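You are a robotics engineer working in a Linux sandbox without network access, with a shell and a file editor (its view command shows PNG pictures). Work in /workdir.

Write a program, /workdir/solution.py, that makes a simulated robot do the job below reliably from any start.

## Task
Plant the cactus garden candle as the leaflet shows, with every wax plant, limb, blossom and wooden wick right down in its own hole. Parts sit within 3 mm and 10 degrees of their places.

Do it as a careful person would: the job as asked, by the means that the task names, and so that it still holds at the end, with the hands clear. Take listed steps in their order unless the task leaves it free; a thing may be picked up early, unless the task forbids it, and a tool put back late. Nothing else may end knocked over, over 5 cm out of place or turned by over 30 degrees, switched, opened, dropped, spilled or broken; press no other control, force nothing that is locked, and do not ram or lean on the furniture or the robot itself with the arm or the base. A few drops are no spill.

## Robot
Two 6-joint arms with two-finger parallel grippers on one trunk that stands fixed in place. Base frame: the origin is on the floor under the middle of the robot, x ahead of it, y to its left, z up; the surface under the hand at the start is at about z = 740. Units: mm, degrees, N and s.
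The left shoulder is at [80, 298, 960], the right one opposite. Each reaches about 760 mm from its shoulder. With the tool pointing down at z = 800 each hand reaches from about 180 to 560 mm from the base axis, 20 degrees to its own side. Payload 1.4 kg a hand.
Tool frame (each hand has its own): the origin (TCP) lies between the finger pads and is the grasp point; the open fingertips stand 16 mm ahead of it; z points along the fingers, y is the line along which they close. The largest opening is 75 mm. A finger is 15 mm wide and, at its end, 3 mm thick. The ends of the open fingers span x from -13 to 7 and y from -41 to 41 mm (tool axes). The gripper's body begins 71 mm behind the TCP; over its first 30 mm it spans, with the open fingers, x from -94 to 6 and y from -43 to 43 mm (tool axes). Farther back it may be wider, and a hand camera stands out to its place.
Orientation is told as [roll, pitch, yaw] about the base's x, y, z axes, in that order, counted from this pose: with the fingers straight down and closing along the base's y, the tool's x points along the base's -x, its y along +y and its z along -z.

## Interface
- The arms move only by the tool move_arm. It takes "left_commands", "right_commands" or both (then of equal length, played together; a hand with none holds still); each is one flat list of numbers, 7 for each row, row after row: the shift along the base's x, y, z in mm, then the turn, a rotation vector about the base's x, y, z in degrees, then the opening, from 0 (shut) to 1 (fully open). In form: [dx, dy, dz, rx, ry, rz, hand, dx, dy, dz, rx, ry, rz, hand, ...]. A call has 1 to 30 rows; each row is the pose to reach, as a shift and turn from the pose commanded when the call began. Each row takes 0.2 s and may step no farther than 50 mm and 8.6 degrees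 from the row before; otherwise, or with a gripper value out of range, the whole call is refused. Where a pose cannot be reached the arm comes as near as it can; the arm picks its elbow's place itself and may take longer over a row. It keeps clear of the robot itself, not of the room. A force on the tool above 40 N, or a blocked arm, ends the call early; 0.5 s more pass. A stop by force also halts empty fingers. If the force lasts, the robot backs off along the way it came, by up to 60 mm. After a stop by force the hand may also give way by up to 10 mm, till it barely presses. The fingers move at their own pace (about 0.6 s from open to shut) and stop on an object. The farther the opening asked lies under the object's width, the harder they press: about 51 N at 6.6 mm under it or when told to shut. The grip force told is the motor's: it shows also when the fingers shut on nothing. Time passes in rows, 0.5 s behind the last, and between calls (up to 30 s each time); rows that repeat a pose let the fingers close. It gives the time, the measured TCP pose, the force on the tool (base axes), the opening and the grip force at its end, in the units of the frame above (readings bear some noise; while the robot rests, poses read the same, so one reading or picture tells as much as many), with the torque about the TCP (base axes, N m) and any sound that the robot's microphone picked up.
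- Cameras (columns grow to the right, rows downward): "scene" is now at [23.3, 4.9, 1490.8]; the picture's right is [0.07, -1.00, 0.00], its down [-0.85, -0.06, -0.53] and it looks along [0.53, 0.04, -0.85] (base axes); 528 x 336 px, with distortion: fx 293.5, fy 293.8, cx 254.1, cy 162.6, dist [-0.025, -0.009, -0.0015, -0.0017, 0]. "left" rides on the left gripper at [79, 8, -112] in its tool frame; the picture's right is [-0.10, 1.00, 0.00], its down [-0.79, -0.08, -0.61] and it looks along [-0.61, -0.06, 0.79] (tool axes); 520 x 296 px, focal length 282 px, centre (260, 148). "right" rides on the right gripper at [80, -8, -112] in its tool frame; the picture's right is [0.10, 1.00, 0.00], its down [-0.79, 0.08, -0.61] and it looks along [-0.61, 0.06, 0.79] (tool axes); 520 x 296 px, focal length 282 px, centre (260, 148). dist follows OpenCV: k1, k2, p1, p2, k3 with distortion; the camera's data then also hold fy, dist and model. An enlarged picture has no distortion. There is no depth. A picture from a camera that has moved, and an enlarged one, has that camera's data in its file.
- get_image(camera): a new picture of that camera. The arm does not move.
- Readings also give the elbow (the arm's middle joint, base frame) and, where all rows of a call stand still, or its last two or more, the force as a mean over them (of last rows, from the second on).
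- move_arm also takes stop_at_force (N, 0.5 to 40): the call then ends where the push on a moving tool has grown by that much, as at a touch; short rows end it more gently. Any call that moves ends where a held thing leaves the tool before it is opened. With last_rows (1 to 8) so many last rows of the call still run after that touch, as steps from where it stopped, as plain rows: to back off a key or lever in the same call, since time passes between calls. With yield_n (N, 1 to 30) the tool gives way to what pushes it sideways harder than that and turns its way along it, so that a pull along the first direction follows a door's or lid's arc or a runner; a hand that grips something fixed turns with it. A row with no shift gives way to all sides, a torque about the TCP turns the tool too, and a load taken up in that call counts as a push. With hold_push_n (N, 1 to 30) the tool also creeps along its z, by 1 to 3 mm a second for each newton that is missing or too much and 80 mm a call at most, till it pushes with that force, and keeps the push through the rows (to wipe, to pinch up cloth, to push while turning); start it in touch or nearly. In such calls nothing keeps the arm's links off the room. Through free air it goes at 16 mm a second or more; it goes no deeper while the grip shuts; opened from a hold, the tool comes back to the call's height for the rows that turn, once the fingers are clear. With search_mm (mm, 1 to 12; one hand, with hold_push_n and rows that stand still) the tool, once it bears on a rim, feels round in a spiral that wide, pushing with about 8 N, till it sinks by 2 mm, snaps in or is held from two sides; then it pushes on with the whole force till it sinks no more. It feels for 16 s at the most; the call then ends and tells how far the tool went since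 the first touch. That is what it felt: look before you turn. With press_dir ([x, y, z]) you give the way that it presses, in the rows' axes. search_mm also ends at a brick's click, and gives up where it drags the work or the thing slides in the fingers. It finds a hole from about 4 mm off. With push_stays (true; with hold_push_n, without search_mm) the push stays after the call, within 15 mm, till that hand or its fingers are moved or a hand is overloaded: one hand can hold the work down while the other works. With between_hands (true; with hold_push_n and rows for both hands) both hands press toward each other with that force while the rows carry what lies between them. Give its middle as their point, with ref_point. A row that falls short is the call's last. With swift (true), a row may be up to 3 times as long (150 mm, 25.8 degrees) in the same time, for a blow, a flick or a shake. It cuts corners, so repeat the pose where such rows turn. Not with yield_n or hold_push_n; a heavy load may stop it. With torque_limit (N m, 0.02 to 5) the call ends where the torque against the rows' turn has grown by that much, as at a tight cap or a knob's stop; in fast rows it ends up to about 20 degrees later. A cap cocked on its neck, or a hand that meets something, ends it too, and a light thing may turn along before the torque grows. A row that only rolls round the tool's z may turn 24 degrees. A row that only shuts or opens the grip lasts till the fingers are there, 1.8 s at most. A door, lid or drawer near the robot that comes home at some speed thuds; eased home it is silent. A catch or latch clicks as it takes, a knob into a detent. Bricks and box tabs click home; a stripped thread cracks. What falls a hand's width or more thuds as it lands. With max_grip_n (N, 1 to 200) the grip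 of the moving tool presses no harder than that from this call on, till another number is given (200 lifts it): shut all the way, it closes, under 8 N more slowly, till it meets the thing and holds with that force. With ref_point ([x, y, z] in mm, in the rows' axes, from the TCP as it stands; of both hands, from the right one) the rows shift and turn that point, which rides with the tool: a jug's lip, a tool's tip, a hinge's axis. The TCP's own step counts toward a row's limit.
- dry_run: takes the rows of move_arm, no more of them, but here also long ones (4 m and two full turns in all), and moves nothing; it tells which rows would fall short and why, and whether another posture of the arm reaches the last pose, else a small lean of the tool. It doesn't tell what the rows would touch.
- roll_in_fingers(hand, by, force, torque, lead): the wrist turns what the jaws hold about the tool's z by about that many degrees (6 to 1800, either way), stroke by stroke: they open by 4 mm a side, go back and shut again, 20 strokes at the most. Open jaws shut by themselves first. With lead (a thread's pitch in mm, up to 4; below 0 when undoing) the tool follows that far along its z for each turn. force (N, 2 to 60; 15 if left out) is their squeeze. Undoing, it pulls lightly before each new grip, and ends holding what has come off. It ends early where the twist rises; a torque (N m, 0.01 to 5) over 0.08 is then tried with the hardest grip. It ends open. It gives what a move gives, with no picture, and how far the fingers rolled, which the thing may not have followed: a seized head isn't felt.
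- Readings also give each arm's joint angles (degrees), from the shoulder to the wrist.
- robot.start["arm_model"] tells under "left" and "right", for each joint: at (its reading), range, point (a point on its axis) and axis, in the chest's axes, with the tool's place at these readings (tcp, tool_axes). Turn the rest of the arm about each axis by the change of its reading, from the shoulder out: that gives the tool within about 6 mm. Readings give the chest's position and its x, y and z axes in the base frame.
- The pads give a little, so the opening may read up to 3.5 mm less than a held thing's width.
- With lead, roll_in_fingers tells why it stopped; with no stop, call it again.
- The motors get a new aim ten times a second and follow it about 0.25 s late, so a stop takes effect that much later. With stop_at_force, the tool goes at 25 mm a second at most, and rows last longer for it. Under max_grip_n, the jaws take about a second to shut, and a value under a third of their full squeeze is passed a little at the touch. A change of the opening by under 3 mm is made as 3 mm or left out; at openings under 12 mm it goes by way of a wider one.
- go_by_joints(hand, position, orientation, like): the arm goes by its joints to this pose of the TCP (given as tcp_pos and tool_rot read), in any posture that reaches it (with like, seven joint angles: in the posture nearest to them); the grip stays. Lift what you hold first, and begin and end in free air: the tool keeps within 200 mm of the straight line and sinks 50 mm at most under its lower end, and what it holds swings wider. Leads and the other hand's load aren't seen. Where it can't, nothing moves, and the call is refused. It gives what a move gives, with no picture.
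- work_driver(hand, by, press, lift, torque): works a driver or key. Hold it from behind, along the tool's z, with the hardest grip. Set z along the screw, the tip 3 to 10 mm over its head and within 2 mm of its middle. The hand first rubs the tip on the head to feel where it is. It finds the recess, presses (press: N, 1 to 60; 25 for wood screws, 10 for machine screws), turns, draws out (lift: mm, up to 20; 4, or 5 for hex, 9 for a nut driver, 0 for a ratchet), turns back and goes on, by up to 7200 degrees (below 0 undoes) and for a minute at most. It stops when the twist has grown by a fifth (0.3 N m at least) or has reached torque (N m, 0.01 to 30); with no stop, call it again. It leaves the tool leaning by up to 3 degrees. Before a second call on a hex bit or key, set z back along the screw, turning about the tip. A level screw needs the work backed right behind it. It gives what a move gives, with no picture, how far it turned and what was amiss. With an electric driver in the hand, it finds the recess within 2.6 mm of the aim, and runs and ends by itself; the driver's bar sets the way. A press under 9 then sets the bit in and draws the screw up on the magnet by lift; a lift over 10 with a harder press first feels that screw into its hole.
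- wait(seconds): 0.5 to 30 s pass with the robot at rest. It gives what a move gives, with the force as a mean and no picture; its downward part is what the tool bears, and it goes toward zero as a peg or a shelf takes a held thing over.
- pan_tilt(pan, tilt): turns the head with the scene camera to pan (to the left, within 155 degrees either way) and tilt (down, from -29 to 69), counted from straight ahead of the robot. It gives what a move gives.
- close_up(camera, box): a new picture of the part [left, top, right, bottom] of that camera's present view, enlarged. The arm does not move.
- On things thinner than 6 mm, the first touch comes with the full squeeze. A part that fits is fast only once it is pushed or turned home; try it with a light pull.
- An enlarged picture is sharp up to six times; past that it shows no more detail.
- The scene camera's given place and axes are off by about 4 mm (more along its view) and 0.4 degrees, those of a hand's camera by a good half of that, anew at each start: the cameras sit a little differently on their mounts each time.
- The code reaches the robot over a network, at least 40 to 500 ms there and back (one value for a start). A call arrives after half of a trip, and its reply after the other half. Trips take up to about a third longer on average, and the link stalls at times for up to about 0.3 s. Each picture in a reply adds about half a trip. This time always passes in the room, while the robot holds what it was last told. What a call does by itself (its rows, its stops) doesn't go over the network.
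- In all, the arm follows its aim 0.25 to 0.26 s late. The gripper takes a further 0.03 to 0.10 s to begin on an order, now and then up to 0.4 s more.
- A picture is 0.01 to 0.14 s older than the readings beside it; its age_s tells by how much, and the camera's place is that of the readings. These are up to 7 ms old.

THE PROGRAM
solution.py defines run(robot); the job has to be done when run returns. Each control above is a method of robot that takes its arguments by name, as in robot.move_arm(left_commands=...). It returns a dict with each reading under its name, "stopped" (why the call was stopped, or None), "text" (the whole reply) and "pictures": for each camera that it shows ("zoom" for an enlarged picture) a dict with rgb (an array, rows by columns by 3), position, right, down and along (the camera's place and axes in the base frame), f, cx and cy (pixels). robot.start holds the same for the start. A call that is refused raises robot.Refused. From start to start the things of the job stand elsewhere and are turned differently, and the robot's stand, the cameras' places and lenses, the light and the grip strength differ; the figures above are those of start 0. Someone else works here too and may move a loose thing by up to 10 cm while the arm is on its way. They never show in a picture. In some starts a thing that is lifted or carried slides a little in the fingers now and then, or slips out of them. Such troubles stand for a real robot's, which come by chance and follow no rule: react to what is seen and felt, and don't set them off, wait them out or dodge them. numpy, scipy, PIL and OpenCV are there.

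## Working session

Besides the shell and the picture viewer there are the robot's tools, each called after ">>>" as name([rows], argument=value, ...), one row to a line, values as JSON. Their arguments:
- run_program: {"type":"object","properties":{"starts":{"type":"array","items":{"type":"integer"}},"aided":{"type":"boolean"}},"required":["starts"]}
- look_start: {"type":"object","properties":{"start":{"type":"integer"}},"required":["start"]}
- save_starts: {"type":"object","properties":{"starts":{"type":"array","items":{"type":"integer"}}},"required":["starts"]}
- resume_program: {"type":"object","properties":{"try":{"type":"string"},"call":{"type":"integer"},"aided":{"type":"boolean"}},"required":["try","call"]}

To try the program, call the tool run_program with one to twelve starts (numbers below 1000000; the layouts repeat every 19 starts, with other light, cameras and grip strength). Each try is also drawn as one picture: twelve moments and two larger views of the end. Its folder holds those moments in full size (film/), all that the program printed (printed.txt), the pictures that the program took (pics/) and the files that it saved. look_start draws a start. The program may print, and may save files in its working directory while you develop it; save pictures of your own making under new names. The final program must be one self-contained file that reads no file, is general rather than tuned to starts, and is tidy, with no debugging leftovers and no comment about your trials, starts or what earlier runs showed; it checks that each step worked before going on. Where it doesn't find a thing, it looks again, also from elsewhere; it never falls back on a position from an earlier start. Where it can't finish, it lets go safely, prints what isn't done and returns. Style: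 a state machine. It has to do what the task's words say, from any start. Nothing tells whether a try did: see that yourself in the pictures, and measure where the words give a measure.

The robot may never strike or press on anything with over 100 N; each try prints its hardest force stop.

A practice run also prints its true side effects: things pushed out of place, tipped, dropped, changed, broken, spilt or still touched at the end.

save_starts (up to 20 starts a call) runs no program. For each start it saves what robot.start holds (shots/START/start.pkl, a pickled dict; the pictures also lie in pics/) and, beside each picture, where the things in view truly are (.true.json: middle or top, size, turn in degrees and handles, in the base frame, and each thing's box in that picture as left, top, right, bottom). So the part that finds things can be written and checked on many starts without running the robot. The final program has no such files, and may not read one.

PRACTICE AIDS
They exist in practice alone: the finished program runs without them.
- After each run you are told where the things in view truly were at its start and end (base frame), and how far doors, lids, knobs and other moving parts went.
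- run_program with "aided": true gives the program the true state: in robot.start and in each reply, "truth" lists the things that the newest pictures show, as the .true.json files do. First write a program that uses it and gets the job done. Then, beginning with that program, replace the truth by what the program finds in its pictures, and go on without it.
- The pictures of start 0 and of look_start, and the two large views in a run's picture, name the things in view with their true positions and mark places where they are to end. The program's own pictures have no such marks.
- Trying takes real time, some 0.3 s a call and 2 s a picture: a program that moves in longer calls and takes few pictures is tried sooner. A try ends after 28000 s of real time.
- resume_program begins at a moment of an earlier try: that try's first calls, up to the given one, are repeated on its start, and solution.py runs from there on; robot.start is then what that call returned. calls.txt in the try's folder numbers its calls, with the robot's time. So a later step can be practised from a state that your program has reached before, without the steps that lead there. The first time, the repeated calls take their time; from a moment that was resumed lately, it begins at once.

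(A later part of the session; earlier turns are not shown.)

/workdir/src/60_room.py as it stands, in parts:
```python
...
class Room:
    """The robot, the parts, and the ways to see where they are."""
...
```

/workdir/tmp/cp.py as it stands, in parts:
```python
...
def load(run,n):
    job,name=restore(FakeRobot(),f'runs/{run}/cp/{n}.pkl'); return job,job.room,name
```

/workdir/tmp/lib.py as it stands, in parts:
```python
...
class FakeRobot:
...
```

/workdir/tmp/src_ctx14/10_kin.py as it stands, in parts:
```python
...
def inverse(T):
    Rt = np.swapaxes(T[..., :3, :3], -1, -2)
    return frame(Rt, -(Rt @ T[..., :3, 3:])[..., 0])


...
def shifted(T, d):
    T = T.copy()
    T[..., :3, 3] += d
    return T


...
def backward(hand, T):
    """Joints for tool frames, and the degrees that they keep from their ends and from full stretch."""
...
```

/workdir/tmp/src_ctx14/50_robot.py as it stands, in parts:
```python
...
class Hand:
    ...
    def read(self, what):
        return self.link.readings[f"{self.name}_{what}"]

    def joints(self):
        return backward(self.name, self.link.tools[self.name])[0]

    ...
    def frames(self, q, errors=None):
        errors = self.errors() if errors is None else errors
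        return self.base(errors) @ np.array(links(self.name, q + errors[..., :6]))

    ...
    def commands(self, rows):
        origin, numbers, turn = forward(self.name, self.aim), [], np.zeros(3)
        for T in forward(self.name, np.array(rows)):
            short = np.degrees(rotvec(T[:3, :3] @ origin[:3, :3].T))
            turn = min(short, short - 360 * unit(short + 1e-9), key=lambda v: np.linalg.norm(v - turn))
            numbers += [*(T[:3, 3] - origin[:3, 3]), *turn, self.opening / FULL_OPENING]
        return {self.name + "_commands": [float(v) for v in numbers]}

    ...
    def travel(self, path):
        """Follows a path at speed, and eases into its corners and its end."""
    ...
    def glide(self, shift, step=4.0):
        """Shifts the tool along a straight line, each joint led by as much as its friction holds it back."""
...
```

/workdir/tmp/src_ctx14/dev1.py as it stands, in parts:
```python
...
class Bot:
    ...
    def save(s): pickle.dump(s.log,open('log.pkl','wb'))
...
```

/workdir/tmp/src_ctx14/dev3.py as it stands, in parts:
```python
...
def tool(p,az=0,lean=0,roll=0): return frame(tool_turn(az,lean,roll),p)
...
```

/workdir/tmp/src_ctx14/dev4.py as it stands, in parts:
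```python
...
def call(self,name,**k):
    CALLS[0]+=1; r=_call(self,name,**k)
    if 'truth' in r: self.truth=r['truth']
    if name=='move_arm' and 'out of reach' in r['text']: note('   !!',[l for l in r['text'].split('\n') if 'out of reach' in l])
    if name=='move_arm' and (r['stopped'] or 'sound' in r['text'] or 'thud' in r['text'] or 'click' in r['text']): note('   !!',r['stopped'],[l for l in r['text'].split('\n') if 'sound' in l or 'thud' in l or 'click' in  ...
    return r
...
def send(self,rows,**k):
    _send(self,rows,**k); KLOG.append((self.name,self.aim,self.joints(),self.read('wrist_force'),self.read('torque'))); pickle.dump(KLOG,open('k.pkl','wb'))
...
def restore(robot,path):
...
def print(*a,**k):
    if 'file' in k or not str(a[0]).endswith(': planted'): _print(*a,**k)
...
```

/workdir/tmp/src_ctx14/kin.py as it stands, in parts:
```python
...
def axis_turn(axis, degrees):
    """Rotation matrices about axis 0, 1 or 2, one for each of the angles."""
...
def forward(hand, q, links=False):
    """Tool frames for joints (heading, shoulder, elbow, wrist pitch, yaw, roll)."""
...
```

>>> resume_program(try="054_start112", call=642)

```text
start 112: the program ran to its end; ended at 792 s after 2 calls; force stops 1, the hardest at 40 N; side effects: garden wick1 is still touched; picture: runs/060_start112/film.png
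truly, at the start (base frame, mm): large barrel cactus middle [541.0, 158.0, 771.0], turned 21.0 degrees; tall cactus trunk middle [553.0, 205.0, 802.0], turned 0.0 degrees; small barrel cactus middle [508.0, 260.0, 767.0], turned 130.0 degrees; large cactus pad middle [553.0, -270.0, 785.0], turned 0.0 degrees; cactus arm middle [603.0, -113.0, 769.0], turned -10.0 degrees; cactus arm middle [594.0, -305.0, 769.0], turned 12.0 degrees; small cactus pad middle [458.0, 125.0, 774.0], turned -90.0 degrees; small cactus pad middle [458.0, 200.0, 774.0], turned -90.0 degrees; pink blossom middle [418.0, 260.0, 760.0], turned -25.0 degrees; yellow blossom middle [410.0, -226.0, 760.0], turned 126.0 degrees; orange blossom middle [402.0, -328.0, 760.0], turned 176.0 degrees; purple rosette middle [341.0, -210.0, 763.0], turned 81.0 degrees; green rosette middle [457.0, 336.0, 753.0], turned 132.0 degrees; red rosette middle [287.0, 7.0, 754.0], turned 41.0 degrees; blue rosette middle [295.0, 278.0, 762.0], turned -65.0 degrees; white rosette middle [317.0, -96.0, 762.0], turned -5.0 degrees
truly, at the end (base frame, mm): large barrel cactus middle [539.0, 28.0, 797.0], turned -32.0 degrees; tall cactus trunk middle [543.0, -65.0, 822.0], turned -89.0 degrees; small barrel cactus middle [481.0, -50.0, 792.0], turned 93.0 degrees; large cactus pad middle [543.0, -164.0, 805.0], turned -90.0 degrees; cactus arm middle [603.0, -113.0, 769.0], turned -10.0 degrees; cactus arm middle [594.0, -305.0, 769.0], turned 12.0 degrees; small cactus pad middle [458.0, 125.0, 774.0], turned -90.0 degrees; small cactus pad middle [458.0, 200.0, 774.0], turned -90.0 degrees; pink blossom middle [418.0, 260.0, 760.0], turned -25.0 degrees; purple rosette middle [479.0, 43.0, 788.0], turned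 104.0 degrees; green rosette middle [479.0, -2.0, 787.0], turned -99.0 degrees; red rosette middle [287.0, 7.0, 754.0], turned 41.0 degrees; blue rosette middle [295.0, 278.0, 762.0], turned -65.0 degrees; white rosette middle [317.0, -96.0, 762.0], turned -5.0 degrees; wooden wick middle [515.0, -118.0, 789.0], turned -90.0 degrees; concrete trough middle [513.0, -70.0, 767.0], turned -90.0 degrees
t: 792.0
left_tcp_pos: [510.7, -18.1, 834.1]
left_tool_rot: [-10.5, -0.1, 42.3]
left_wrist_force: [-3.2, 2.8, -0.5]
left_torque: [-0.04, 0.02, -0.04]
left_finger_gap: 37.1
left_gripper_force: 0.0
left_joint angles: [29.9, 71.2, 0.0, 26.9, 72.0, 86.9, 72.5]
left_elbow: [294.0, 164.8, 1045.0]
right_tcp_pos: [369.0, -170.9, 858.0]
right_tool_rot: [-33.9, -33.6, 78.6]
right_wrist_force: [0.1, 0.4, -0.3]
right_torque: [-0.01, -0.03, -0.01]
right_finger_gap: 74.8
right_gripper_force: 0.0
right_joint angles: [27.3, -4.1, 0.0, 151.8, -14.0, 89.5, -40.5]
right_elbow: [60.9, -298.9, 1223.1]
left joints allow a turn about the tool's z of: [0.0, -40.0]
chest position: [-0.2, 0.0, 960.0]
chest axes: [[1.0, 0.0, 0.0], [0.0, 1.0, 0.0], [0.0, 0.0, 1.0]]
head pan, tilt: [0.1, 52.1]
stops so far: 1, the hardest at 40 N
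stopped in row 11 (left hand): the force on the tool passed its limit at 40 N (the readings are from after the stop); the commanded pose is now the measured one
```

```bash
cd /workdir && export OMP_NUM_THREADS=1 && cat > tmp/a4.py <<'EOF'
exec(open('tmp/lib.py').read())
K=pickle.load(open('runs/054_start112/k.pkl','rb'))
i=[n for n,k in enumerate(K) if k[0]=='left' and list(k[3])==[0.8,0.0,0.7]][0]
for k in K[i-9:i+2]:
    T=forward(k[0],k[2]); print(k[0],k[2],T[:3,3],T[:3,2],forward(k[0],k[1])[:3,3])
S=pickle.load(open('runs/054_start112/cp/616.pkl','rb'))
print(S['hands']['left']['e'],S['base'])
EOF
python tmp/a4.py; ls runs/060_start112/pics; python - <<'EOF'
import cv2,glob,numpy as np
fs=sorted(glob.glob('/workdir/runs/060_start112/pics/*.png'))
print(fs)
ims=[cv2.resize(cv2.imread(f),(780,450),interpolation=cv2.INTER_CUBIC) for f in fs[-2:]]
cv2.imwrite('/workdir/tmp/o.png',np.hstack(ims))
EOF
```

```text
right [ 27.32  -4.15 151.76 -14.     0.45 -40.41] [ 369.1 -171.   858.4] [ 0.64  0.34 -0.69] [ 368.49 -170.66  857.64]
left [-30.29  69.91  33.24  73.58  -3.06 -73.44] [484.3  -6.9 815.2] [ 0.02 -0.07 -1.  ] [485.12  -9.93 818.66]
left [-30.35  70.58  31.48  74.36  -3.05 -73.51] [486.   -8.5 817.1] [ 0.03 -0.08 -1.  ] [484.3   -9.9  818.18]
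left [-30.34  70.61  31.9   74.65  -3.05 -73.38] [483.4  -6.9 815. ] [ 0.02 -0.07 -1.  ] [484.05  -9.69 818.97]
left [-30.41  69.58  33.91  72.81  -3.05 -73.98] [485.1  -8.7 815.2] [ 0.03 -0.08 -1.  ] [485.22 -10.37 815.58]
left [-30.33  70.18  33.2   73.21  -2.9  -73.38] [485.2  -7.3 812.9] [ 0.03 -0.07 -1.  ] [483.68  -5.74 807.92]
left [-30.23  71.31  31.03  73.72  -2.87 -73.1 ] [488.9  -8.3 812.5] [ 0.03 -0.08 -1.  ] [484.21  -6.67 809.72]
left [-30.33  71.26  32.48  73.34  -2.44 -73.34] [485.5  -6.  806.2] [ 0.02 -0.06 -1.  ] [484.21  -6.66 809.15]
left [-30.32  70.09  35.38  70.44  -2.37 -73.45] [488.3  -7.3 803.7] [ 0.04 -0.07 -1.  ] [483.58  -5.65 798.92]
left [-30.29  70.64  34.15  71.15  -2.47 -73.43] [489.   -7.7 804.4] [ 0.04 -0.07 -1.  ] [484.41  -7.03 802.89]
left [-30.26  70.86  33.72  71.44  -2.75 -73.51] [488.8  -8.2 804.6] [ 0.04 -0.08 -1.  ] [484.41  -7.03 802.89]
[-0.57  0.44 -0.07  4.01  2.68  2.22 19.47 -8.3  -2.01 -0.33 -0.34 -0.14 -0.26 -0.4   0.09 -0.22 -0.01  0.33] [[   1.      0.      0.   -518.63]
 [  -0.      1.      0.     75.33]
 [   0.      0.      1.     -0.  ]
 [   0.      0.      0.      1.  ]]
694_scene.json
694_scene.png
695_right.json
695_right.png
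['/workdir/runs/060_start112/pics/694_scene.png', '/workdir/runs/060_start112/pics/695_right.png']
```

View /workdir/tmp/o.png

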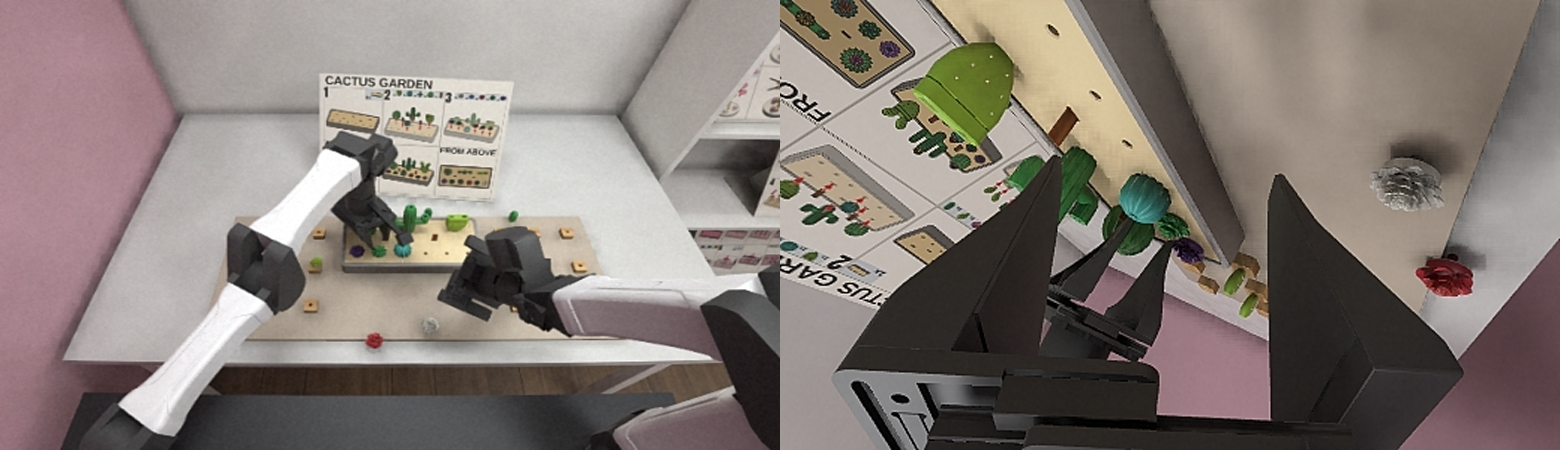

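```bash
cd /workdir && cat > tmp/e2.py <<'EOF'
def run(robot):
    job,name=restore(robot,'/workdir/runs/054_start112/cp/616.pkl'); r=job.room; h=r.hands[0]
    K=pickle.load(open('/workdir/runs/054_start112/k.pkl','rb')); i=[n for n,k in enumerate(K) if k[0]=='left' and list(k[3])==[0.8,0.0,0.7]][0]
    h.aim=K[i+1][1]; h.part=None; h.opening=37.0; r.link.call('wait',seconds=0.5)
    got=[]; send=h.send; h.send=lambda rows,**k: got.append(rows)
    h.glide(-STANDOFF*h.tool()[:3,2]); h.send=send
    for row in got[0]:
        try: h.send([row])
        except Trouble as t: print(t)
        print(row.round(1),h.joints().round(1),h.read('joint angles'),h.read('wrist_force'),h.read('torque'),np.round(np.array(h.read('tcp_pos'))-forward('left',row)[:3,3],1))
EOF
sh build.sh src/dev3.py src/dev4.py tmp/e2.py
```

```text
(no output)
```

>>> resume_program(try="054_start112", call=641)

```text
start 112: the program ran to its end; ended at 800 s after 13 calls; force stops 1, the hardest at 40 N; side effects: none; picture: runs/061_start112/film.png
truly, at the start (base frame, mm): large barrel cactus middle [541.0, 158.0, 771.0], turned 21.0 degrees; tall cactus trunk middle [553.0, 205.0, 802.0], turned 0.0 degrees; small barrel cactus middle [508.0, 260.0, 767.0], turned 130.0 degrees; large cactus pad middle [553.0, -270.0, 785.0], turned 0.0 degrees; cactus arm middle [603.0, -113.0, 769.0], turned -10.0 degrees; cactus arm middle [594.0, -305.0, 769.0], turned 12.0 degrees; small cactus pad middle [458.0, 125.0, 774.0], turned -90.0 degrees; small cactus pad middle [458.0, 200.0, 774.0], turned -90.0 degrees; pink blossom middle [418.0, 260.0, 760.0], turned -25.0 degrees; yellow blossom middle [410.0, -226.0, 760.0], turned 126.0 degrees; orange blossom middle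 [402.0, -328.0, 760.0], turned 176.0 degrees; purple rosette middle [341.0, -210.0, 763.0], turned 81.0 degrees; green rosette middle [457.0, 336.0, 753.0], turned 132.0 degrees; red rosette middle [287.0, 7.0, 754.0], turned 41.0 degrees; blue rosette middle [295.0, 278.0, 762.0], turned -65.0 degrees; white rosette middle [317.0, -96.0, 762.0], turned -5.0 degrees
truly, at the end (base frame, mm): large barrel cactus middle [539.0, 28.0, 797.0], turned -32.0 degrees; tall cactus trunk middle [543.0, -65.0, 822.0], turned -89.0 degrees; small barrel cactus middle [481.0, -50.0, 792.0], turned 93.0 degrees; large cactus pad middle [543.0, -164.0, 805.0], turned -90.0 degrees; cactus arm middle [603.0, -113.0, 769.0], turned -10.0 degrees; cactus arm middle [594.0, -305.0, 769.0], turned 12.0 degrees; small cactus pad middle [458.0, 125.0, 774.0], turned -90.0 degrees; small cactus pad middle [458.0, 200.0, 774.0], turned -90.0 degrees; pink blossom middle [418.0, 260.0, 760.0], turned -25.0 degrees; purple rosette middle [479.0, 43.0, 788.0], turned 103.0 degrees; green rosette middle [479.0, -2.0, 787.0], turned -97.0 degrees; red rosette middle [287.0, 7.0, 754.0], turned 41.0 degrees; blue rosette middle [295.0, 278.0, 762.0], turned -65.0 degrees; white rosette middle [317.0, -96.0, 762.0], turned -5.0 degrees; wooden wick middle [516.0, -15.0, 790.0], turned -90.0 degrees; wooden wick middle [515.0, -118.0, 789.0], turned -90.0 degrees
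[-30.3  70.9  34.2  71.6  -2.9 -73.5] [-30.3  71.2  33.1  71.9  -2.7 -73.4] [30.3, 71.1, 0.0, 33.2, 71.8, 87.3, 73.5] [-3.2, 1.9, -0.2] [0.0, -0.02, 0.02] [ 2.9 -0.3  1.9]
[-30.3  71.3  33.3  71.8  -2.9 -73.5] [-30.2  70.8  33.8  71.5  -2.8 -73.5] [30.2, 70.9, 0.0, 33.7, 71.6, 87.2, 73.5] [-3.1, 1.9, 0.2] [0.02, -0.06, 0.03] [1.  1.1 2. ]
[-30.3  71.3  32.5  72.6  -2.9 -73.5] [-30.3  70.9  32.9  72.5  -2.8 -73.5] [30.3, 71.0, 0.0, 32.6, 72.7, 87.2, 73.5] [-6.5, 4.5, -0.1] [-0.01, -0.05, 0.02] [0.3 0.6 1.7]
[-30.3  71.3  31.6  73.5  -2.9 -73.5] [-30.2  70.9  31.7  73.5  -2.8 -73.5] [30.2, 70.9, 0.0, 31.7, 73.5, 87.2, 73.5] [-1.3, 1.7, 0.0] [0.01, -0.03, -0.01] [1.  0.8 3. ]
[-30.3  71.4  30.6  74.4  -2.9 -73.5] [-30.2  71.1  30.6  74.5  -2.8 -73.5] [30.2, 71.2, 0.0, 30.4, 74.6, 87.2, 73.5] [1.1, 0.2, -0.4] [-0.03, -0.03, 0.02] [1.2 1.4 2.2]
[-30.3  71.5  29.5  75.4  -2.9 -73.5] [-30.2  71.3  29.3  75.6  -2.8 -73.4] [30.2, 71.5, 0.0, 29.1, 75.7, 87.2, 73.5] [-5.8, 3.7, 0.1] [0.0, -0.05, 0.03] [1.1 1.2 1.8]
[-30.3  71.6  28.3  76.4  -2.9 -73.5] [-30.2  71.9  27.7  74.8  -2.8 -73.5] [30.2, 71.8, 0.0, 27.8, 74.8, 87.2, 73.5] [-5.1, 3.3, -1.2] [-0.08, -0.15, 0.01] [ 7.8 -3.   0.5]
[-30.3  71.9  26.9  77.5  -2.9 -73.5] [-30.2  72.   26.5  73.2  -2.8 -73.4] [30.2, 71.9, 0.0, 26.6, 73.2, 87.2, 73.5] [-10.4, 5.8, -2.3] [-0.21, -0.35, -0.02] [17.7 -8.4  2.5]
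the left arm did not get through: stopped in row 1 (left hand): the force on the tool passed its limit at 40 N (the readings are from after the stop); the commanded pose is now the measured one
[-30.3  72.3  25.3  78.8  -2.9 -73.5] [-30.   73.1  25.9  73.8  -2.8 -72.5] [30.0, 73.0, 0.0, 26.0, 73.7, 87.2, 72.5] [5.7, -3.4, 1.0] [0.05, 0.02, -0.02] [16.  -5.2 -9. ]
[-30.3  72.8  23.4  80.2  -2.9 -73.5] [-30.   72.3  26.6  74.3  -2.9 -73.2] [30.0, 72.4, 0.0, 26.4, 74.4, 87.1, 73.2] [5.6, -2.6, -1.6] [-0.1, -0.19, 0.01] [13.4 -4.2 -9.4]
[-30.3  73.6  20.9  81.8  -2.9 -73.5] [-30.1  71.7  25.9  74.1  -2.8 -73.3] [30.1, 71.7, 0.0, 25.9, 74.1, 87.1, 73.3] [-1.2, 1.6, -0.9] [-0.2, -0.29, -0.02] [17.6 -7.2 -4.1]
```

```bash
cd /workdir && cat > tmp/e2.py <<'EOF'
def run(robot):
    job,name=restore(robot,'/workdir/runs/054_start112/cp/616.pkl'); r=job.room; h=r.hands[0]
    K=pickle.load(open('/workdir/runs/054_start112/k.pkl','rb')); i=[n for n,k in enumerate(K) if k[0]=='left' and list(k[3])==[0.8,0.0,0.7]][0]
    h.aim=K[i+1][1]; h.part=None; h.opening=37.0; r.link.call('wait',seconds=0.5)
    got=[]; send=h.send; h.send=lambda rows,**k: got.append(rows)
    h.glide(-STANDOFF*h.tool()[:3,2]); h.send=send; ims=[]
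    def shots():
        a=r.link.call('close_up',camera='scene',box=[170,80,330,200])['pictures']['zoom']['rgb']
        b=r.link.call('close_up',camera='right',box=[150,100,370,270])['pictures']['zoom']['rgb'][::-1,::-1]
        c=r.link.call('get_image',camera='left')['pictures']['left']['rgb'][::-1,::-1]
        ims.append(np.hstack([cv2.resize(np.ascontiguousarray(x[...,::-1]),(520,390)) for x in (a,b,c)]))
    for n,row in enumerate(got[0][:8]):
        h.send([row])
        if n in (5,7): shots()
    print(r.link.readings['text']); print(r.link.call('dry_run',**h.commands(got[0][8:]))['text'])
    cv2.imwrite('/workdir/tmp/o.png',np.vstack(ims))
EOF
sh build.sh src/dev3.py src/dev4.py tmp/e2.py
```

```text
(no output)
```

>>> resume_program(try="054_start112", call=641)

```text
start 112: the program ran to its end; ended at 797 s after 16 calls; force stops 0; side effects: none; picture: runs/062_start112/film.png
truly, at the start (base frame, mm): large barrel cactus middle [541.0, 158.0, 771.0], turned 21.0 degrees; tall cactus trunk middle [553.0, 205.0, 802.0], turned 0.0 degrees; small barrel cactus middle [508.0, 260.0, 767.0], turned 130.0 degrees; large cactus pad middle [553.0, -270.0, 785.0], turned 0.0 degrees; cactus arm middle [603.0, -113.0, 769.0], turned -10.0 degrees; cactus arm middle [594.0, -305.0, 769.0], turned 12.0 degrees; small cactus pad middle [458.0, 125.0, 774.0], turned -90.0 degrees; small cactus pad middle [458.0, 200.0, 774.0], turned -90.0 degrees; pink blossom middle [418.0, 260.0, 760.0], turned -25.0 degrees; yellow blossom middle [410.0, -226.0, 760.0], turned 126.0 degrees; orange blossom middle [402.0, -328.0, 760.0], turned 176.0 degrees; purple rosette middle [341.0, -210.0, 763.0], turned 81.0 degrees; green rosette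 middle [457.0, 336.0, 753.0], turned 132.0 degrees; red rosette middle [287.0, 7.0, 754.0], turned 41.0 degrees; blue rosette middle [295.0, 278.0, 762.0], turned -65.0 degrees; white rosette middle [317.0, -96.0, 762.0], turned -5.0 degrees
truly, at the end (base frame, mm): large barrel cactus middle [539.0, 28.0, 797.0], turned -32.0 degrees; tall cactus trunk middle [543.0, -65.0, 822.0], turned -89.0 degrees; small barrel cactus middle [481.0, -50.0, 792.0], turned 93.0 degrees; large cactus pad middle [543.0, -164.0, 805.0], turned -90.0 degrees; cactus arm middle [603.0, -113.0, 769.0], turned -10.0 degrees; cactus arm middle [594.0, -305.0, 769.0], turned 12.0 degrees; small cactus pad middle [458.0, 125.0, 774.0], turned -90.0 degrees; small cactus pad middle [458.0, 200.0, 774.0], turned -90.0 degrees; purple rosette middle [479.0, 43.0, 788.0], turned 104.0 degrees; green rosette middle [479.0, -2.0, 787.0], turned -97.0 degrees; red rosette middle [287.0, 7.0, 754.0], turned 41.0 degrees; white rosette middle [317.0, -96.0, 762.0], turned -5.0 degrees; wooden wick middle [515.0, -15.0, 789.0], turned -89.0 degrees; wooden wick middle [515.0, -118.0, 789.0], turned -90.0 degrees; concrete trough middle [513.0, -70.0, 767.0], turned -90.0 degrees; beige work board middle [453.0, -70.0, 751.0], turned -90.0 degrees
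taken
every row is in reach
```

View /workdir/tmp/o.png

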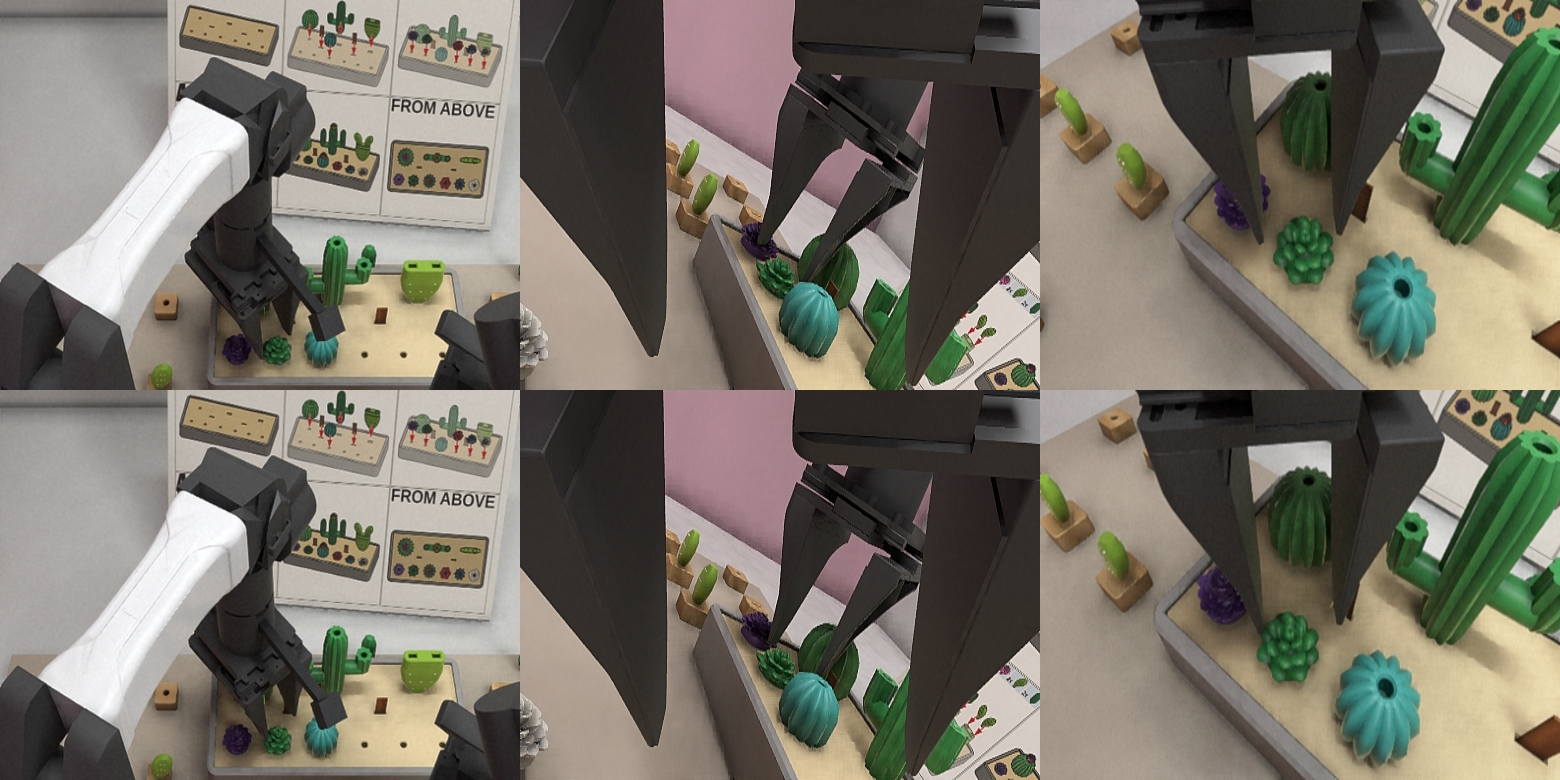

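```bash
cd /workdir && export OMP_NUM_THREADS=1 && sed -n 70,122p src/10_kin.py; cat > tmp/a5.py <<'EOF'
exec(open('tmp/lib.py').read())
import os
CENTRES=[(563,80),(613,-70),(513,80),(613,-20),(513,-70),(563,80),(613,80),(513,30),(563,-20),(513,-20),(613,-20),(613,-20),(513,-120),(563,-20),(613,-20),(563,-120),(563,30),(513,-70),(563,-20)]
def room_of(run):
    S=pickle.load(open(sorted(glob.glob(f'runs/{run}/cp/*.pkl'),key=lambda f:int(os.path.basename(f)[:-4]))[-1],'rb'))
    r=Room(FakeRobot()); r.link.base=S['base']
    for h in r.hands: h.calibration.errors=S['hands'][h.name]['e']
    return r
if __name__=='__main__':
    r=room_of('054_start112'); h=r.hands[0]
    for q in ([-30.3,69.9,33.2,73.6,-3.1,-73.4],[-30.3,70.4,35.1,71.4,-2.9,-73.5],[-30.3,71.4,30.6,74.4,-2.9,-73.5],[-30.3,71.5,29.5,75.4,-2.9,-73.5],[-30.3,71.6,28.3,76.4,-2.9,-73.5]):
        T=shifted(h.frames(np.array(q))[-1],np.array([513,-70,0])); print(q,T[:3,3],backward('left',T),backward('left',inverse(r.link.base)@h.frames(np.array(q))[-1]))
EOF
python tmp/a5.py; python - <<'EOF'
import pickle
print(pickle.load(open('/workdir/shots/0/start.pkl','rb'))['arm_model']['left'])
EOF
```

```text
    return axis_turn(2, heading) @ axis_turn(1, -np.asarray(lean, float)) @ DOWN @ axis_turn(2, roll)


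# -------------------------------------------------------------- kinematics
DOWN = np.diag([-1.0, 1.0, -1.0])
SIDE = {"left": 1, "right": -1}
UPPER_ARM, FOREARM, FOREARM_BEND, WRIST_LINK = 264.0, 252.24, 13.76, 74.0
WRIST_TO_TCP = np.array([44.03, 0.0, 166.3])
FLANGE = np.array([[0.0, 0, 1], [0, 1, 0], [-1, 0, 0]])
LOW = np.array([-120.0, -88, 19, -88, -88, -118])
HIGH = np.array([120.0, 118, 175, 88, 88, 118])


def links(hand, q):
    """Frames of the upper arm, forearm, wrist and tool for joints (heading, shoulder, elbow, pitch, yaw, roll)."""
    q = np.asarray(q, float)
    Rz = axis_turn(2, q[..., 0])
    fore = q[..., 1] + q[..., 2] - 90
    Ru, Rf, Rw = (Rz @ axis_turn(1, angle) for angle in (q[..., 1], fore - FOREARM_BEND, fore + q[..., 3]))
    shoulder = np.array([60.0, 300.0 * SIDE[hand], 960.0]) + 20 * Rz[..., 0]
    elbow = shoulder + UPPER_ARM * Ru[..., 2]
    wrist = elbow + FOREARM * Rf[..., 0]
    R = Rw @ axis_turn(2, q[..., 4]) @ axis_turn(0, q[..., 5]) @ FLANGE
    tcp = wrist + WRIST_LINK * Rw[..., 0] + R @ WRIST_TO_TCP
    return frame(Ru, shoulder), frame(Rf, elbow), frame(Rw, wrist), frame(R, tcp)


def forward(hand, q):
    return links(hand, q)[-1]


def backward(hand, T):
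    """Joints for tool frames, and the degrees that they keep from their ends and from full stretch."""
    R = T[..., :3, :3]
    c = T[..., :3, 3] - R @ WRIST_TO_TCP - np.array([60.0, 300.0 * SIDE[hand], 960.0])
    heading = np.degrees(np.arctan2(c[..., 1], c[..., 0]))
    M = axis_turn(2, -heading) @ R @ FLANGE.T
    yaw = np.degrees(np.arcsin(np.clip(M[..., 1, 0], -1, 1)))
    pitch = np.arctan2(-M[..., 2, 0], M[..., 0, 0])
    roll = np.degrees(np.arctan2(-M[..., 1, 2], M[..., 1, 1]))
    r = np.hypot(c[..., 0], c[..., 1]) - 20 - WRIST_LINK * np.cos(pitch)
    z = c[..., 2] + WRIST_LINK * np.sin(pitch)
    cos = (r * r + z * z - UPPER_ARM ** 2 - FOREARM ** 2) / (2 * UPPER_ARM * FOREARM)
    bend = np.arccos(np.clip(cos, -1, 1))
    shoulder = np.degrees(np.arctan2(r, z) - np.arctan2(FOREARM * np.sin(bend), UPPER_ARM + FOREARM * np.cos(bend)))
    elbow = np.degrees(bend) + FOREARM_BEND
    q = np.stack([heading, shoulder, elbow, np.degrees(pitch) - shoulder - elbow + 90, yaw, roll], -1)
    return q, np.minimum(np.minimum(q - LOW, HIGH - q).min(-1), 110 * (1 - cos))


def read_pose(reply, hand):
    R = Rotation.from_euler("xyz", reply[hand + "_tool_rot"], degrees=True).as_matrix()
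    return frame(R @ DOWN, reply[hand + "_tcp_pos"])
[-30.3, 69.9, 33.2, 73.6, -3.1, -73.4] [483.19   0.22 812.58] (array([-30.56,  79.81,  13.76,  87.04,  -0.5 , -70.72]), np.float64(-5.24)) (array([-30.7 ,  79.95,  13.76,  86.89,  -0.5 , -70.91]), np.float64(-11.355079034644683))
[-30.3, 70.4, 35.1, 71.4, -2.9, -73.5] [483.41   0.72 799.76] (array([-30.56,  81.21,  13.76,  85.84,  -0.3 , -70.82]), np.float64(-5.24)) (array([-30.71,  81.33,  13.76,  85.72,  -0.3 , -71.01]), np.float64(-10.150852331371542))
[-30.3, 71.4, 30.6, 74.4, -2.9, -73.5] [486.49  -1.12 810.67] (array([-30.56,  80.04,  13.76,  86.51,  -0.3 , -70.82]), np.float64(-6.6718941085402665)) (array([-30.71,  80.17,  13.76,  86.37,  -0.31, -71.01]), np.float64(-12.986556035689214))
[-30.3, 71.5, 29.5, 75.4, -2.9, -73.5] [486.46  -1.1  814.63] (array([-30.56,  79.61,  13.76,  86.94,  -0.3 , -70.82]), np.float64(-7.24937470506648)) (array([-30.71,  79.75,  13.76,  86.8 ,  -0.31, -71.01]), np.float64(-13.563609987109398))
[-30.3, 71.6, 28.3, 76.4, -2.9, -73.5] [486.7   -1.24 819.  ] (array([-30.56,  79.14,  13.76,  87.31,  -0.31, -70.82]), np.float64(-7.832203659304737)) (array([-30.71,  79.28,  13.76,  87.16,  -0.31, -71.01]), np.float64(-14.144702377483663))
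{'at': [4.91, 8.38, 0.0, 96.23, 75.0, 89.71, 4.95], 'range': [[-148.0, 173.0], [-88.0, 118.0], [0.0, 0.0], [2.0, 175.0], [-88.0, 88.0], [2.0, 178.0], [-118.0, 118.0]], 'point': [[60.0, 300.0, -40.9], [79.9, 298.3, 0.0], [79.9, 298.3, 0.0], [118.3, 295.0, 261.2], [369.6, 273.4, 257.4], [409.4, 270.0, 183.7], [370.3, 273.1, 148.1]], 'axis': [[0.0, 0.0, -1.0], [0.0857, 0.9963, 0.0], [0.0, 0.0, 0.0], [0.0857, 0.9963, 0.0], [0.0857, 0.9963, 0.0], [0.9963, -0.0857, 0.0067], [-0.0062, 0.0056, 1.0]], 'slides': [False, False, False, False, False, False, False], 'tcp': [327.1, 272.4, 16.9], 'tool_axes': [[-1.0, -0.0007, -0.0062], [-0.0006, 1.0, -0.0056], [0.0062, -0.0056, -1.0]]}
```

```bash
cd /workdir && export OMP_NUM_THREADS=1 && cat > tmp/a6.py <<'EOF'
exec(open('tmp/a5.py').read().split("if __name__")[0])
def reserve(hand,T):
    R = T[..., :3, :3]
    c = T[..., :3, 3] - R @ WRIST_TO_TCP - np.array([60.0, 300.0 * SIDE[hand], 960.0])
    heading = np.degrees(np.arctan2(c[..., 1], c[..., 0])); M = axis_turn(2, -heading) @ R @ FLANGE.T
    pitch = np.arctan2(-M[..., 2, 0], M[..., 0, 0])
    r = np.hypot(c[..., 0], c[..., 1]) - 20 - WRIST_LINK * np.cos(pitch); z = c[..., 2] + WRIST_LINK * np.sin(pitch)
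    return UPPER_ARM+FOREARM-np.hypot(r,z)
rows=[]
runs=[os.path.basename(d) for p in ('04[0-9]','054') for d in sorted(glob.glob(f'runs/{p}_start*')) if os.path.exists(d+'/k.pkl') and len(glob.glob(d+'/cp/*'))>40]
for n,run in enumerate(runs):
    try: K=pickle.load(open(f'runs/{run}/k.pkl','rb')); r=room_of(run)
    except Exception as e: continue
    C=np.array([*CENTRES[int(run.split('start')[1])%19],0.])
    for h in r.hands:
        k=[x for x in K if x[0]==h.name]; A=np.array([x[1] for x in k]); Q=np.array([x[2] for x in k]); F=np.array([x[3] for x in k])
        T=h.frames(A)[-1]
        rows.append(np.c_[np.full(len(A),n),A[:,2],reserve(h.name,forward(h.name,A)),reserve(h.name,shifted(T,C)),reserve(h.name,inverse(r.link.base)@T),np.linalg.norm(F,axis=1),Q-A,A[:,3]])
D=np.vstack(rows); np.save('tmp/D.npy',D); print(len(runs),len(D))
for name,col in (('read',2),('true',3),('est',4)):
    print(name)
    for lo,hi in ((-30,-8),(-8,-4),(-4,0),(0,2),(2,4),(4,8),(8,12),(12,20),(20,40),(40,100)):
        m=(D[:,col]>=lo)&(D[:,col]<hi)
        if m.sum(): print('  ',lo,hi,m.sum(),'runs',len(set(D[m,0])),'F',np.percentile(D[m,5],[50,90,100]).round(1),'elbow err',np.percentile(np.abs(D[m,8]),[50,90,100]).round(2),'wrist err',np.percentile(np.abs(D[m,9]),[50,90,100]).round(2))
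EOF
python tmp/a6.py
```

```text
27 16384
read
   0 2 18 runs 6 F [2.8 6.1 6.8] elbow err [1.57 3.77 4.68] wrist err [0.8  2.25 2.99]
   2 4 12 runs 5 F [1.5 2.7 6.6] elbow err [1.36 2.38 2.85] wrist err [0.91 1.52 2.11]
   4 8 48 runs 13 F [ 3.2  6.9 10.6] elbow err [0.53 1.77 2.33] wrist err [0.32 1.2  2.54]
   8 12 103 runs 19 F [2.9 8.2 9. ] elbow err [0.63 1.35 3.51] wrist err [0.4  0.96 2.22]
   12 20 739 runs 27 F [ 2.8  7.9 10. ] elbow err [0.46 1.21 2.1 ] wrist err [0.35 0.96 1.93]
   20 40 2855 runs 27 F [ 2.2  6.7 10. ] elbow err [0.37 0.92 2.75] wrist err [0.31 0.79 2.37]
   40 100 4125 runs 27 F [1.9 5.2 9. ] elbow err [0.27 0.68 1.8 ] wrist err [0.25 0.65 2.14]
true
   -30 -8 2 runs 2 F [5.3 6.5 6.8] elbow err [0.71 1.05 1.13] wrist err [0.53 0.91 1.  ]
   -8 -4 19 runs 3 F [2.4 6.6 8.6] elbow err [0.9  2.53 3.62] wrist err [0.39 1.54 1.94]
   -4 0 41 runs 9 F [4.4 7.6 8.7] elbow err [0.6  1.57 2.39] wrist err [0.44 1.08 1.35]
   0 2 34 runs 12 F [3.  7.8 9. ] elbow err [0.43 1.17 1.81] wrist err [0.27 0.75 1.31]
   2 4 63 runs 13 F [3.2 7.9 9.6] elbow err [0.49 1.36 2.28] wrist err [0.37 1.02 1.82]
   4 8 199 runs 18 F [ 2.7  7.9 10.6] elbow err [0.45 1.28 4.68] wrist err [0.35 0.99 2.99]
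   8 12 227 runs 23 F [3.  7.7 9.8] elbow err [0.54 1.28 4.12] wrist err [0.38 0.97 2.73]
   12 20 659 runs 27 F [2.7 7.3 9.9] elbow err [0.43 1.19 2.99] wrist err [0.32 0.95 2.2 ]
   20 40 2821 runs 27 F [ 2.1  6.6 10. ] elbow err [0.36 0.87 2.75] wrist err [0.3  0.78 2.37]
   40 100 3987 runs 27 F [1.8 5.  8.6] elbow err [0.27 0.68 2.16] wrist err [0.25 0.65 2.14]
est
   -30 -8 12 runs 3 F [2.6 6.5 6.8] elbow err [0.96 1.31 2.33] wrist err [0.37 0.91 1.  ]
   -8 -4 28 runs 6 F [3.8 7.4 8.7] elbow err [0.52 2.3  3.62] wrist err [0.42 1.26 1.94]
   -4 0 78 runs 12 F [3.9 7.9 9.6] elbow err [0.47 1.13 2.28] wrist err [0.31 0.82 1.52]
   0 2 63 runs 14 F [3.3 8.3 9.2] elbow err [0.54 1.46 2.21] wrist err [0.37 1.07 1.35]
   2 4 85 runs 15 F [2.7 7.7 9. ] elbow err [0.6  1.15 1.78] wrist err [0.32 0.88 1.55]
   4 8 196 runs 20 F [ 3.2  7.6 10. ] elbow err [0.5  1.3  4.68] wrist err [0.37 1.   2.99]
   8 12 210 runs 22 F [ 2.3  7.4 10.6] elbow err [0.45 1.22 4.12] wrist err [0.41 1.04 2.73]
   12 20 681 runs 27 F [2.6 7.1 9.9] elbow err [0.42 1.12 2.99] wrist err [0.31 0.85 2.2 ]
   20 40 2758 runs 27 F [ 2.1  6.6 10. ] elbow err [0.35 0.88 2.75] wrist err [0.3  0.78 2.37]
   40 100 3946 runs 27 F [1.9 5.  8.9] elbow err [0.27 0.69 2.16] wrist err [0.25 0.65 2.14]
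```

```bash
cd /workdir && cat > tmp/e2.py <<'EOF'
def run(robot):
    job,name=restore(robot,'/workdir/runs/054_start112/cp/616.pkl'); r=job.room; h=r.hands[0]
    K=pickle.load(open('/workdir/runs/054_start112/k.pkl','rb')); i=[n for n,k in enumerate(K) if k[0]=='left' and list(k[3])==[0.8,0.0,0.7]][0]
    h.aim=K[i+1][1]; h.part=None; h.opening=37.0; r.link.call('wait',seconds=0.5)
    got=[]; send=h.send; h.send=lambda rows,**k: got.append(rows)
    h.glide(-STANDOFF*h.tool()[:3,2]); h.send=send; R=np.array(got[0])
    for row in R[:5]: h.send([row])
    h.travel([R[4]+[0,-12,10,-5,0,0]])
    for label,d in (('heading',[16,-2,0,2,0,0]),('heading, wrist less',[16,-2,0,-6,0,0]),('heading, roll 0',[16,-2,0,2,0,73])):
        h.travel([R[4]+d+np.array([0,-12,10,-5,0,0]),R[0]+d]); print(label)
        for row in R[1:]+d:
            try: h.send([row])
            except Trouble as t: print(t)
            print(row.round(1),(h.joints()-row).round(1),h.read('wrist_force'),h.read('torque'))
        h.travel([R[4]+d+np.array([0,-12,10,-5,0,0])])
EOF
sh build.sh src/dev3.py src/dev4.py tmp/e2.py
```

```text
(no output)
```

>>> resume_program(try="054_start112", call=641)

```text
start 112: the program ran to its end; ended at 837 s after 49 calls; force stops 4, the hardest at 40 N; side effects: none; picture: runs/063_start112/film.png
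truly, at the start (base frame, mm): large barrel cactus middle [541.0, 158.0, 771.0], turned 21.0 degrees; tall cactus trunk middle [553.0, 205.0, 802.0], turned 0.0 degrees; small barrel cactus middle [508.0, 260.0, 767.0], turned 130.0 degrees; large cactus pad middle [553.0, -270.0, 785.0], turned 0.0 degrees; cactus arm middle [603.0, -113.0, 769.0], turned -10.0 degrees; cactus arm middle [594.0, -305.0, 769.0], turned 12.0 degrees; small cactus pad middle [458.0, 125.0, 774.0], turned -90.0 degrees; small cactus pad middle [458.0, 200.0, 774.0], turned -90.0 degrees; pink blossom middle [418.0, 260.0, 760.0], turned -25.0 degrees; yellow blossom middle [410.0, -226.0, 760.0], turned 126.0 degrees; orange blossom middle [402.0, -328.0, 760.0], turned 176.0 degrees; purple rosette middle [341.0, -210.0, 763.0], turned 81.0 degrees; green rosette middle [457.0, 336.0, 753.0], turned 132.0 degrees; red rosette middle [287.0, 7.0, 754.0], turned 41.0 degrees; blue rosette middle [295.0, 278.0, 762.0], turned -65.0 degrees; white rosette middle [317.0, -96.0, 762.0], turned -5.0 degrees
truly, at the end (base frame, mm): large barrel cactus middle [539.0, 28.0, 797.0], turned -32.0 degrees; tall cactus trunk middle [543.0, -65.0, 822.0], turned -89.0 degrees; small barrel cactus middle [481.0, -50.0, 792.0], turned 93.0 degrees; large cactus pad middle [543.0, -164.0, 805.0], turned -90.0 degrees; cactus arm middle [603.0, -113.0, 769.0], turned -10.0 degrees; cactus arm middle [594.0, -305.0, 769.0], turned 12.0 degrees; small cactus pad middle [458.0, 125.0, 774.0], turned -90.0 degrees; small cactus pad middle [458.0, 200.0, 774.0], turned -90.0 degrees; pink blossom middle [418.0, 260.0, 760.0], turned -25.0 degrees; purple rosette middle [479.0, 43.0, 788.0], turned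 104.0 degrees; green rosette middle [479.0, -2.0, 787.0], turned -97.0 degrees; red rosette middle [287.0, 7.0, 754.0], turned 41.0 degrees; blue rosette middle [295.0, 278.0, 762.0], turned -65.0 degrees; white rosette middle [317.0, -96.0, 762.0], turned -5.0 degrees; wooden wick middle [515.0, -15.0, 789.0], turned -89.0 degrees; wooden wick middle [515.0, -118.0, 789.0], turned -90.0 degrees
-0.1 -0.  -0.2] [-0.9, 0.7, -0.2] [-0.03, -0.02, 0.04]
[-14.3  69.4  30.6  68.4  -2.9 -73.5] [ 0.  -0.1 -0.1  0.1 -0.  -0.2] [7.0, -1.9, -0.9] [0.02, 0.0, 0.01]
[-14.3  69.5  29.5  69.4  -2.9 -73.5] [-0.1 -0.2 -0.3 -0.  -0.  -0.2] [-6.0, 1.6, -0.8] [-0.05, -0.01, 0.0]
[-14.3  69.6  28.3  70.4  -2.9 -73.5] [-0.1 -0.4  0.3 -0.2 -0.  -0.2] [-3.3, 0.8, -0.8] [0.01, 0.0, 0.02]
[-14.3  69.9  26.9  71.5  -2.9 -73.5] [-0.  -0.7  0.8 -0.5 -0.  -0.2] [-3.0, 0.8, 0.5] [-0.01, -0.05, 0.01]
[-14.3  70.3  25.3  72.8  -2.9 -73.5] [-0.1 -0.6  0.8  0.2 -0.  -0.2] [-9.6, 2.6, -1.8] [-0.04, -0.04, 0.0]
the left arm did not get through: stopped in row 1 (left hand): the force on the tool passed its limit at 40 N (the readings are from after the stop); the commanded pose is now the measured one
[-14.3  70.8  23.4  74.2  -2.9 -73.5] [-0.2  1.2  7.5 -3.2  0.1 -0.3] [0.8, -1.1, -0.5] [-0.01, 0.03, -0.01]
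the left arm did not get through: stopped in row 1 (left hand): the force on the tool passed its limit at 40 N (the readings are from after the stop); the commanded pose is now the measured one
[-14.3  71.6  20.9  75.8  -2.9 -73.5] [-0.   2.7  6.  -3.   0.  -0.2] [-12.8, 3.9, -0.5] [0.0, -0.09, 0.02]
heading, roll 0
[-14.3  69.3  33.3  73.8  -2.9  -0.5] [-0.1 -0.3  0.2 -0.2  0.2 -0.2] [0.9, -0.5, 0.0] [0.01, 0.0, 0.04]
[-14.3  69.3  32.5  74.6  -2.9  -0.5] [-0.1 -0.4  0.5 -0.1  0.2 -0.1] [-3.0, 0.7, -1.1] [0.02, -0.03, -0.02]
[-14.3  69.3  31.6  75.5  -2.9  -0.5] [-0.1 -0.4  0.9 -0.5  0.2 -0.2] [-1.1, 0.0, -0.5] [-0.01, -0.04, 0.02]
[-14.3  69.4  30.6  76.4  -2.9  -0.5] [-0.  -0.6  0.6 -0.5  0.2 -0.2] [-3.7, 1.0, 0.2] [0.01, -0.04, 0.02]
[-14.3  69.5  29.5  77.4  -2.9  -0.5] [-0.  -0.5  1.5 -0.7  0.2 -0.2] [4.4, -1.7, -0.8] [0.01, 0.01, 0.02]
[-14.3  69.6  28.3  78.4  -2.9  -0.5] [-0.1 -1.2  2.3 -2.4  0.2 -0.2] [-2.5, -0.1, -1.1] [-0.04, -0.07, -0.02]
[-14.3  69.9  26.9  79.5  -2.9  -0.5] [ 0.  -0.7  0.6 -4.7  0.1 -0.1] [-4.8, 0.9, -1.6] [-0.1, -0.33, 0.01]
[-14.3  70.3  25.3  80.8  -2.9  -0.5] [ 0.1 -0.7  1.5 -7.4  0.1 -0.1] [-15.3, 4.9, -2.5] [-0.16, -0.55, 0.05]
[-14.3  70.8  23.4  82.2  -2.9  -0.5] [ -0.   -0.7   6.7 -10.    0.1  -0.1] [-36.2, 9.1, -8.3] [-0.19, -0.71, 0.01]
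the left arm did not get through: stopped in row 1 (left hand): the force on the tool passed its limit at 40 N (the readings are from after the stop); the commanded pose is now the measured one
[-14.3  71.6  20.9  83.8  -2.9  -0.5] [  0.   -0.    8.1 -12.8   0.   -0.1] [6.1, -1.8, -0.8] [0.04, 0.01, 0.0]
```

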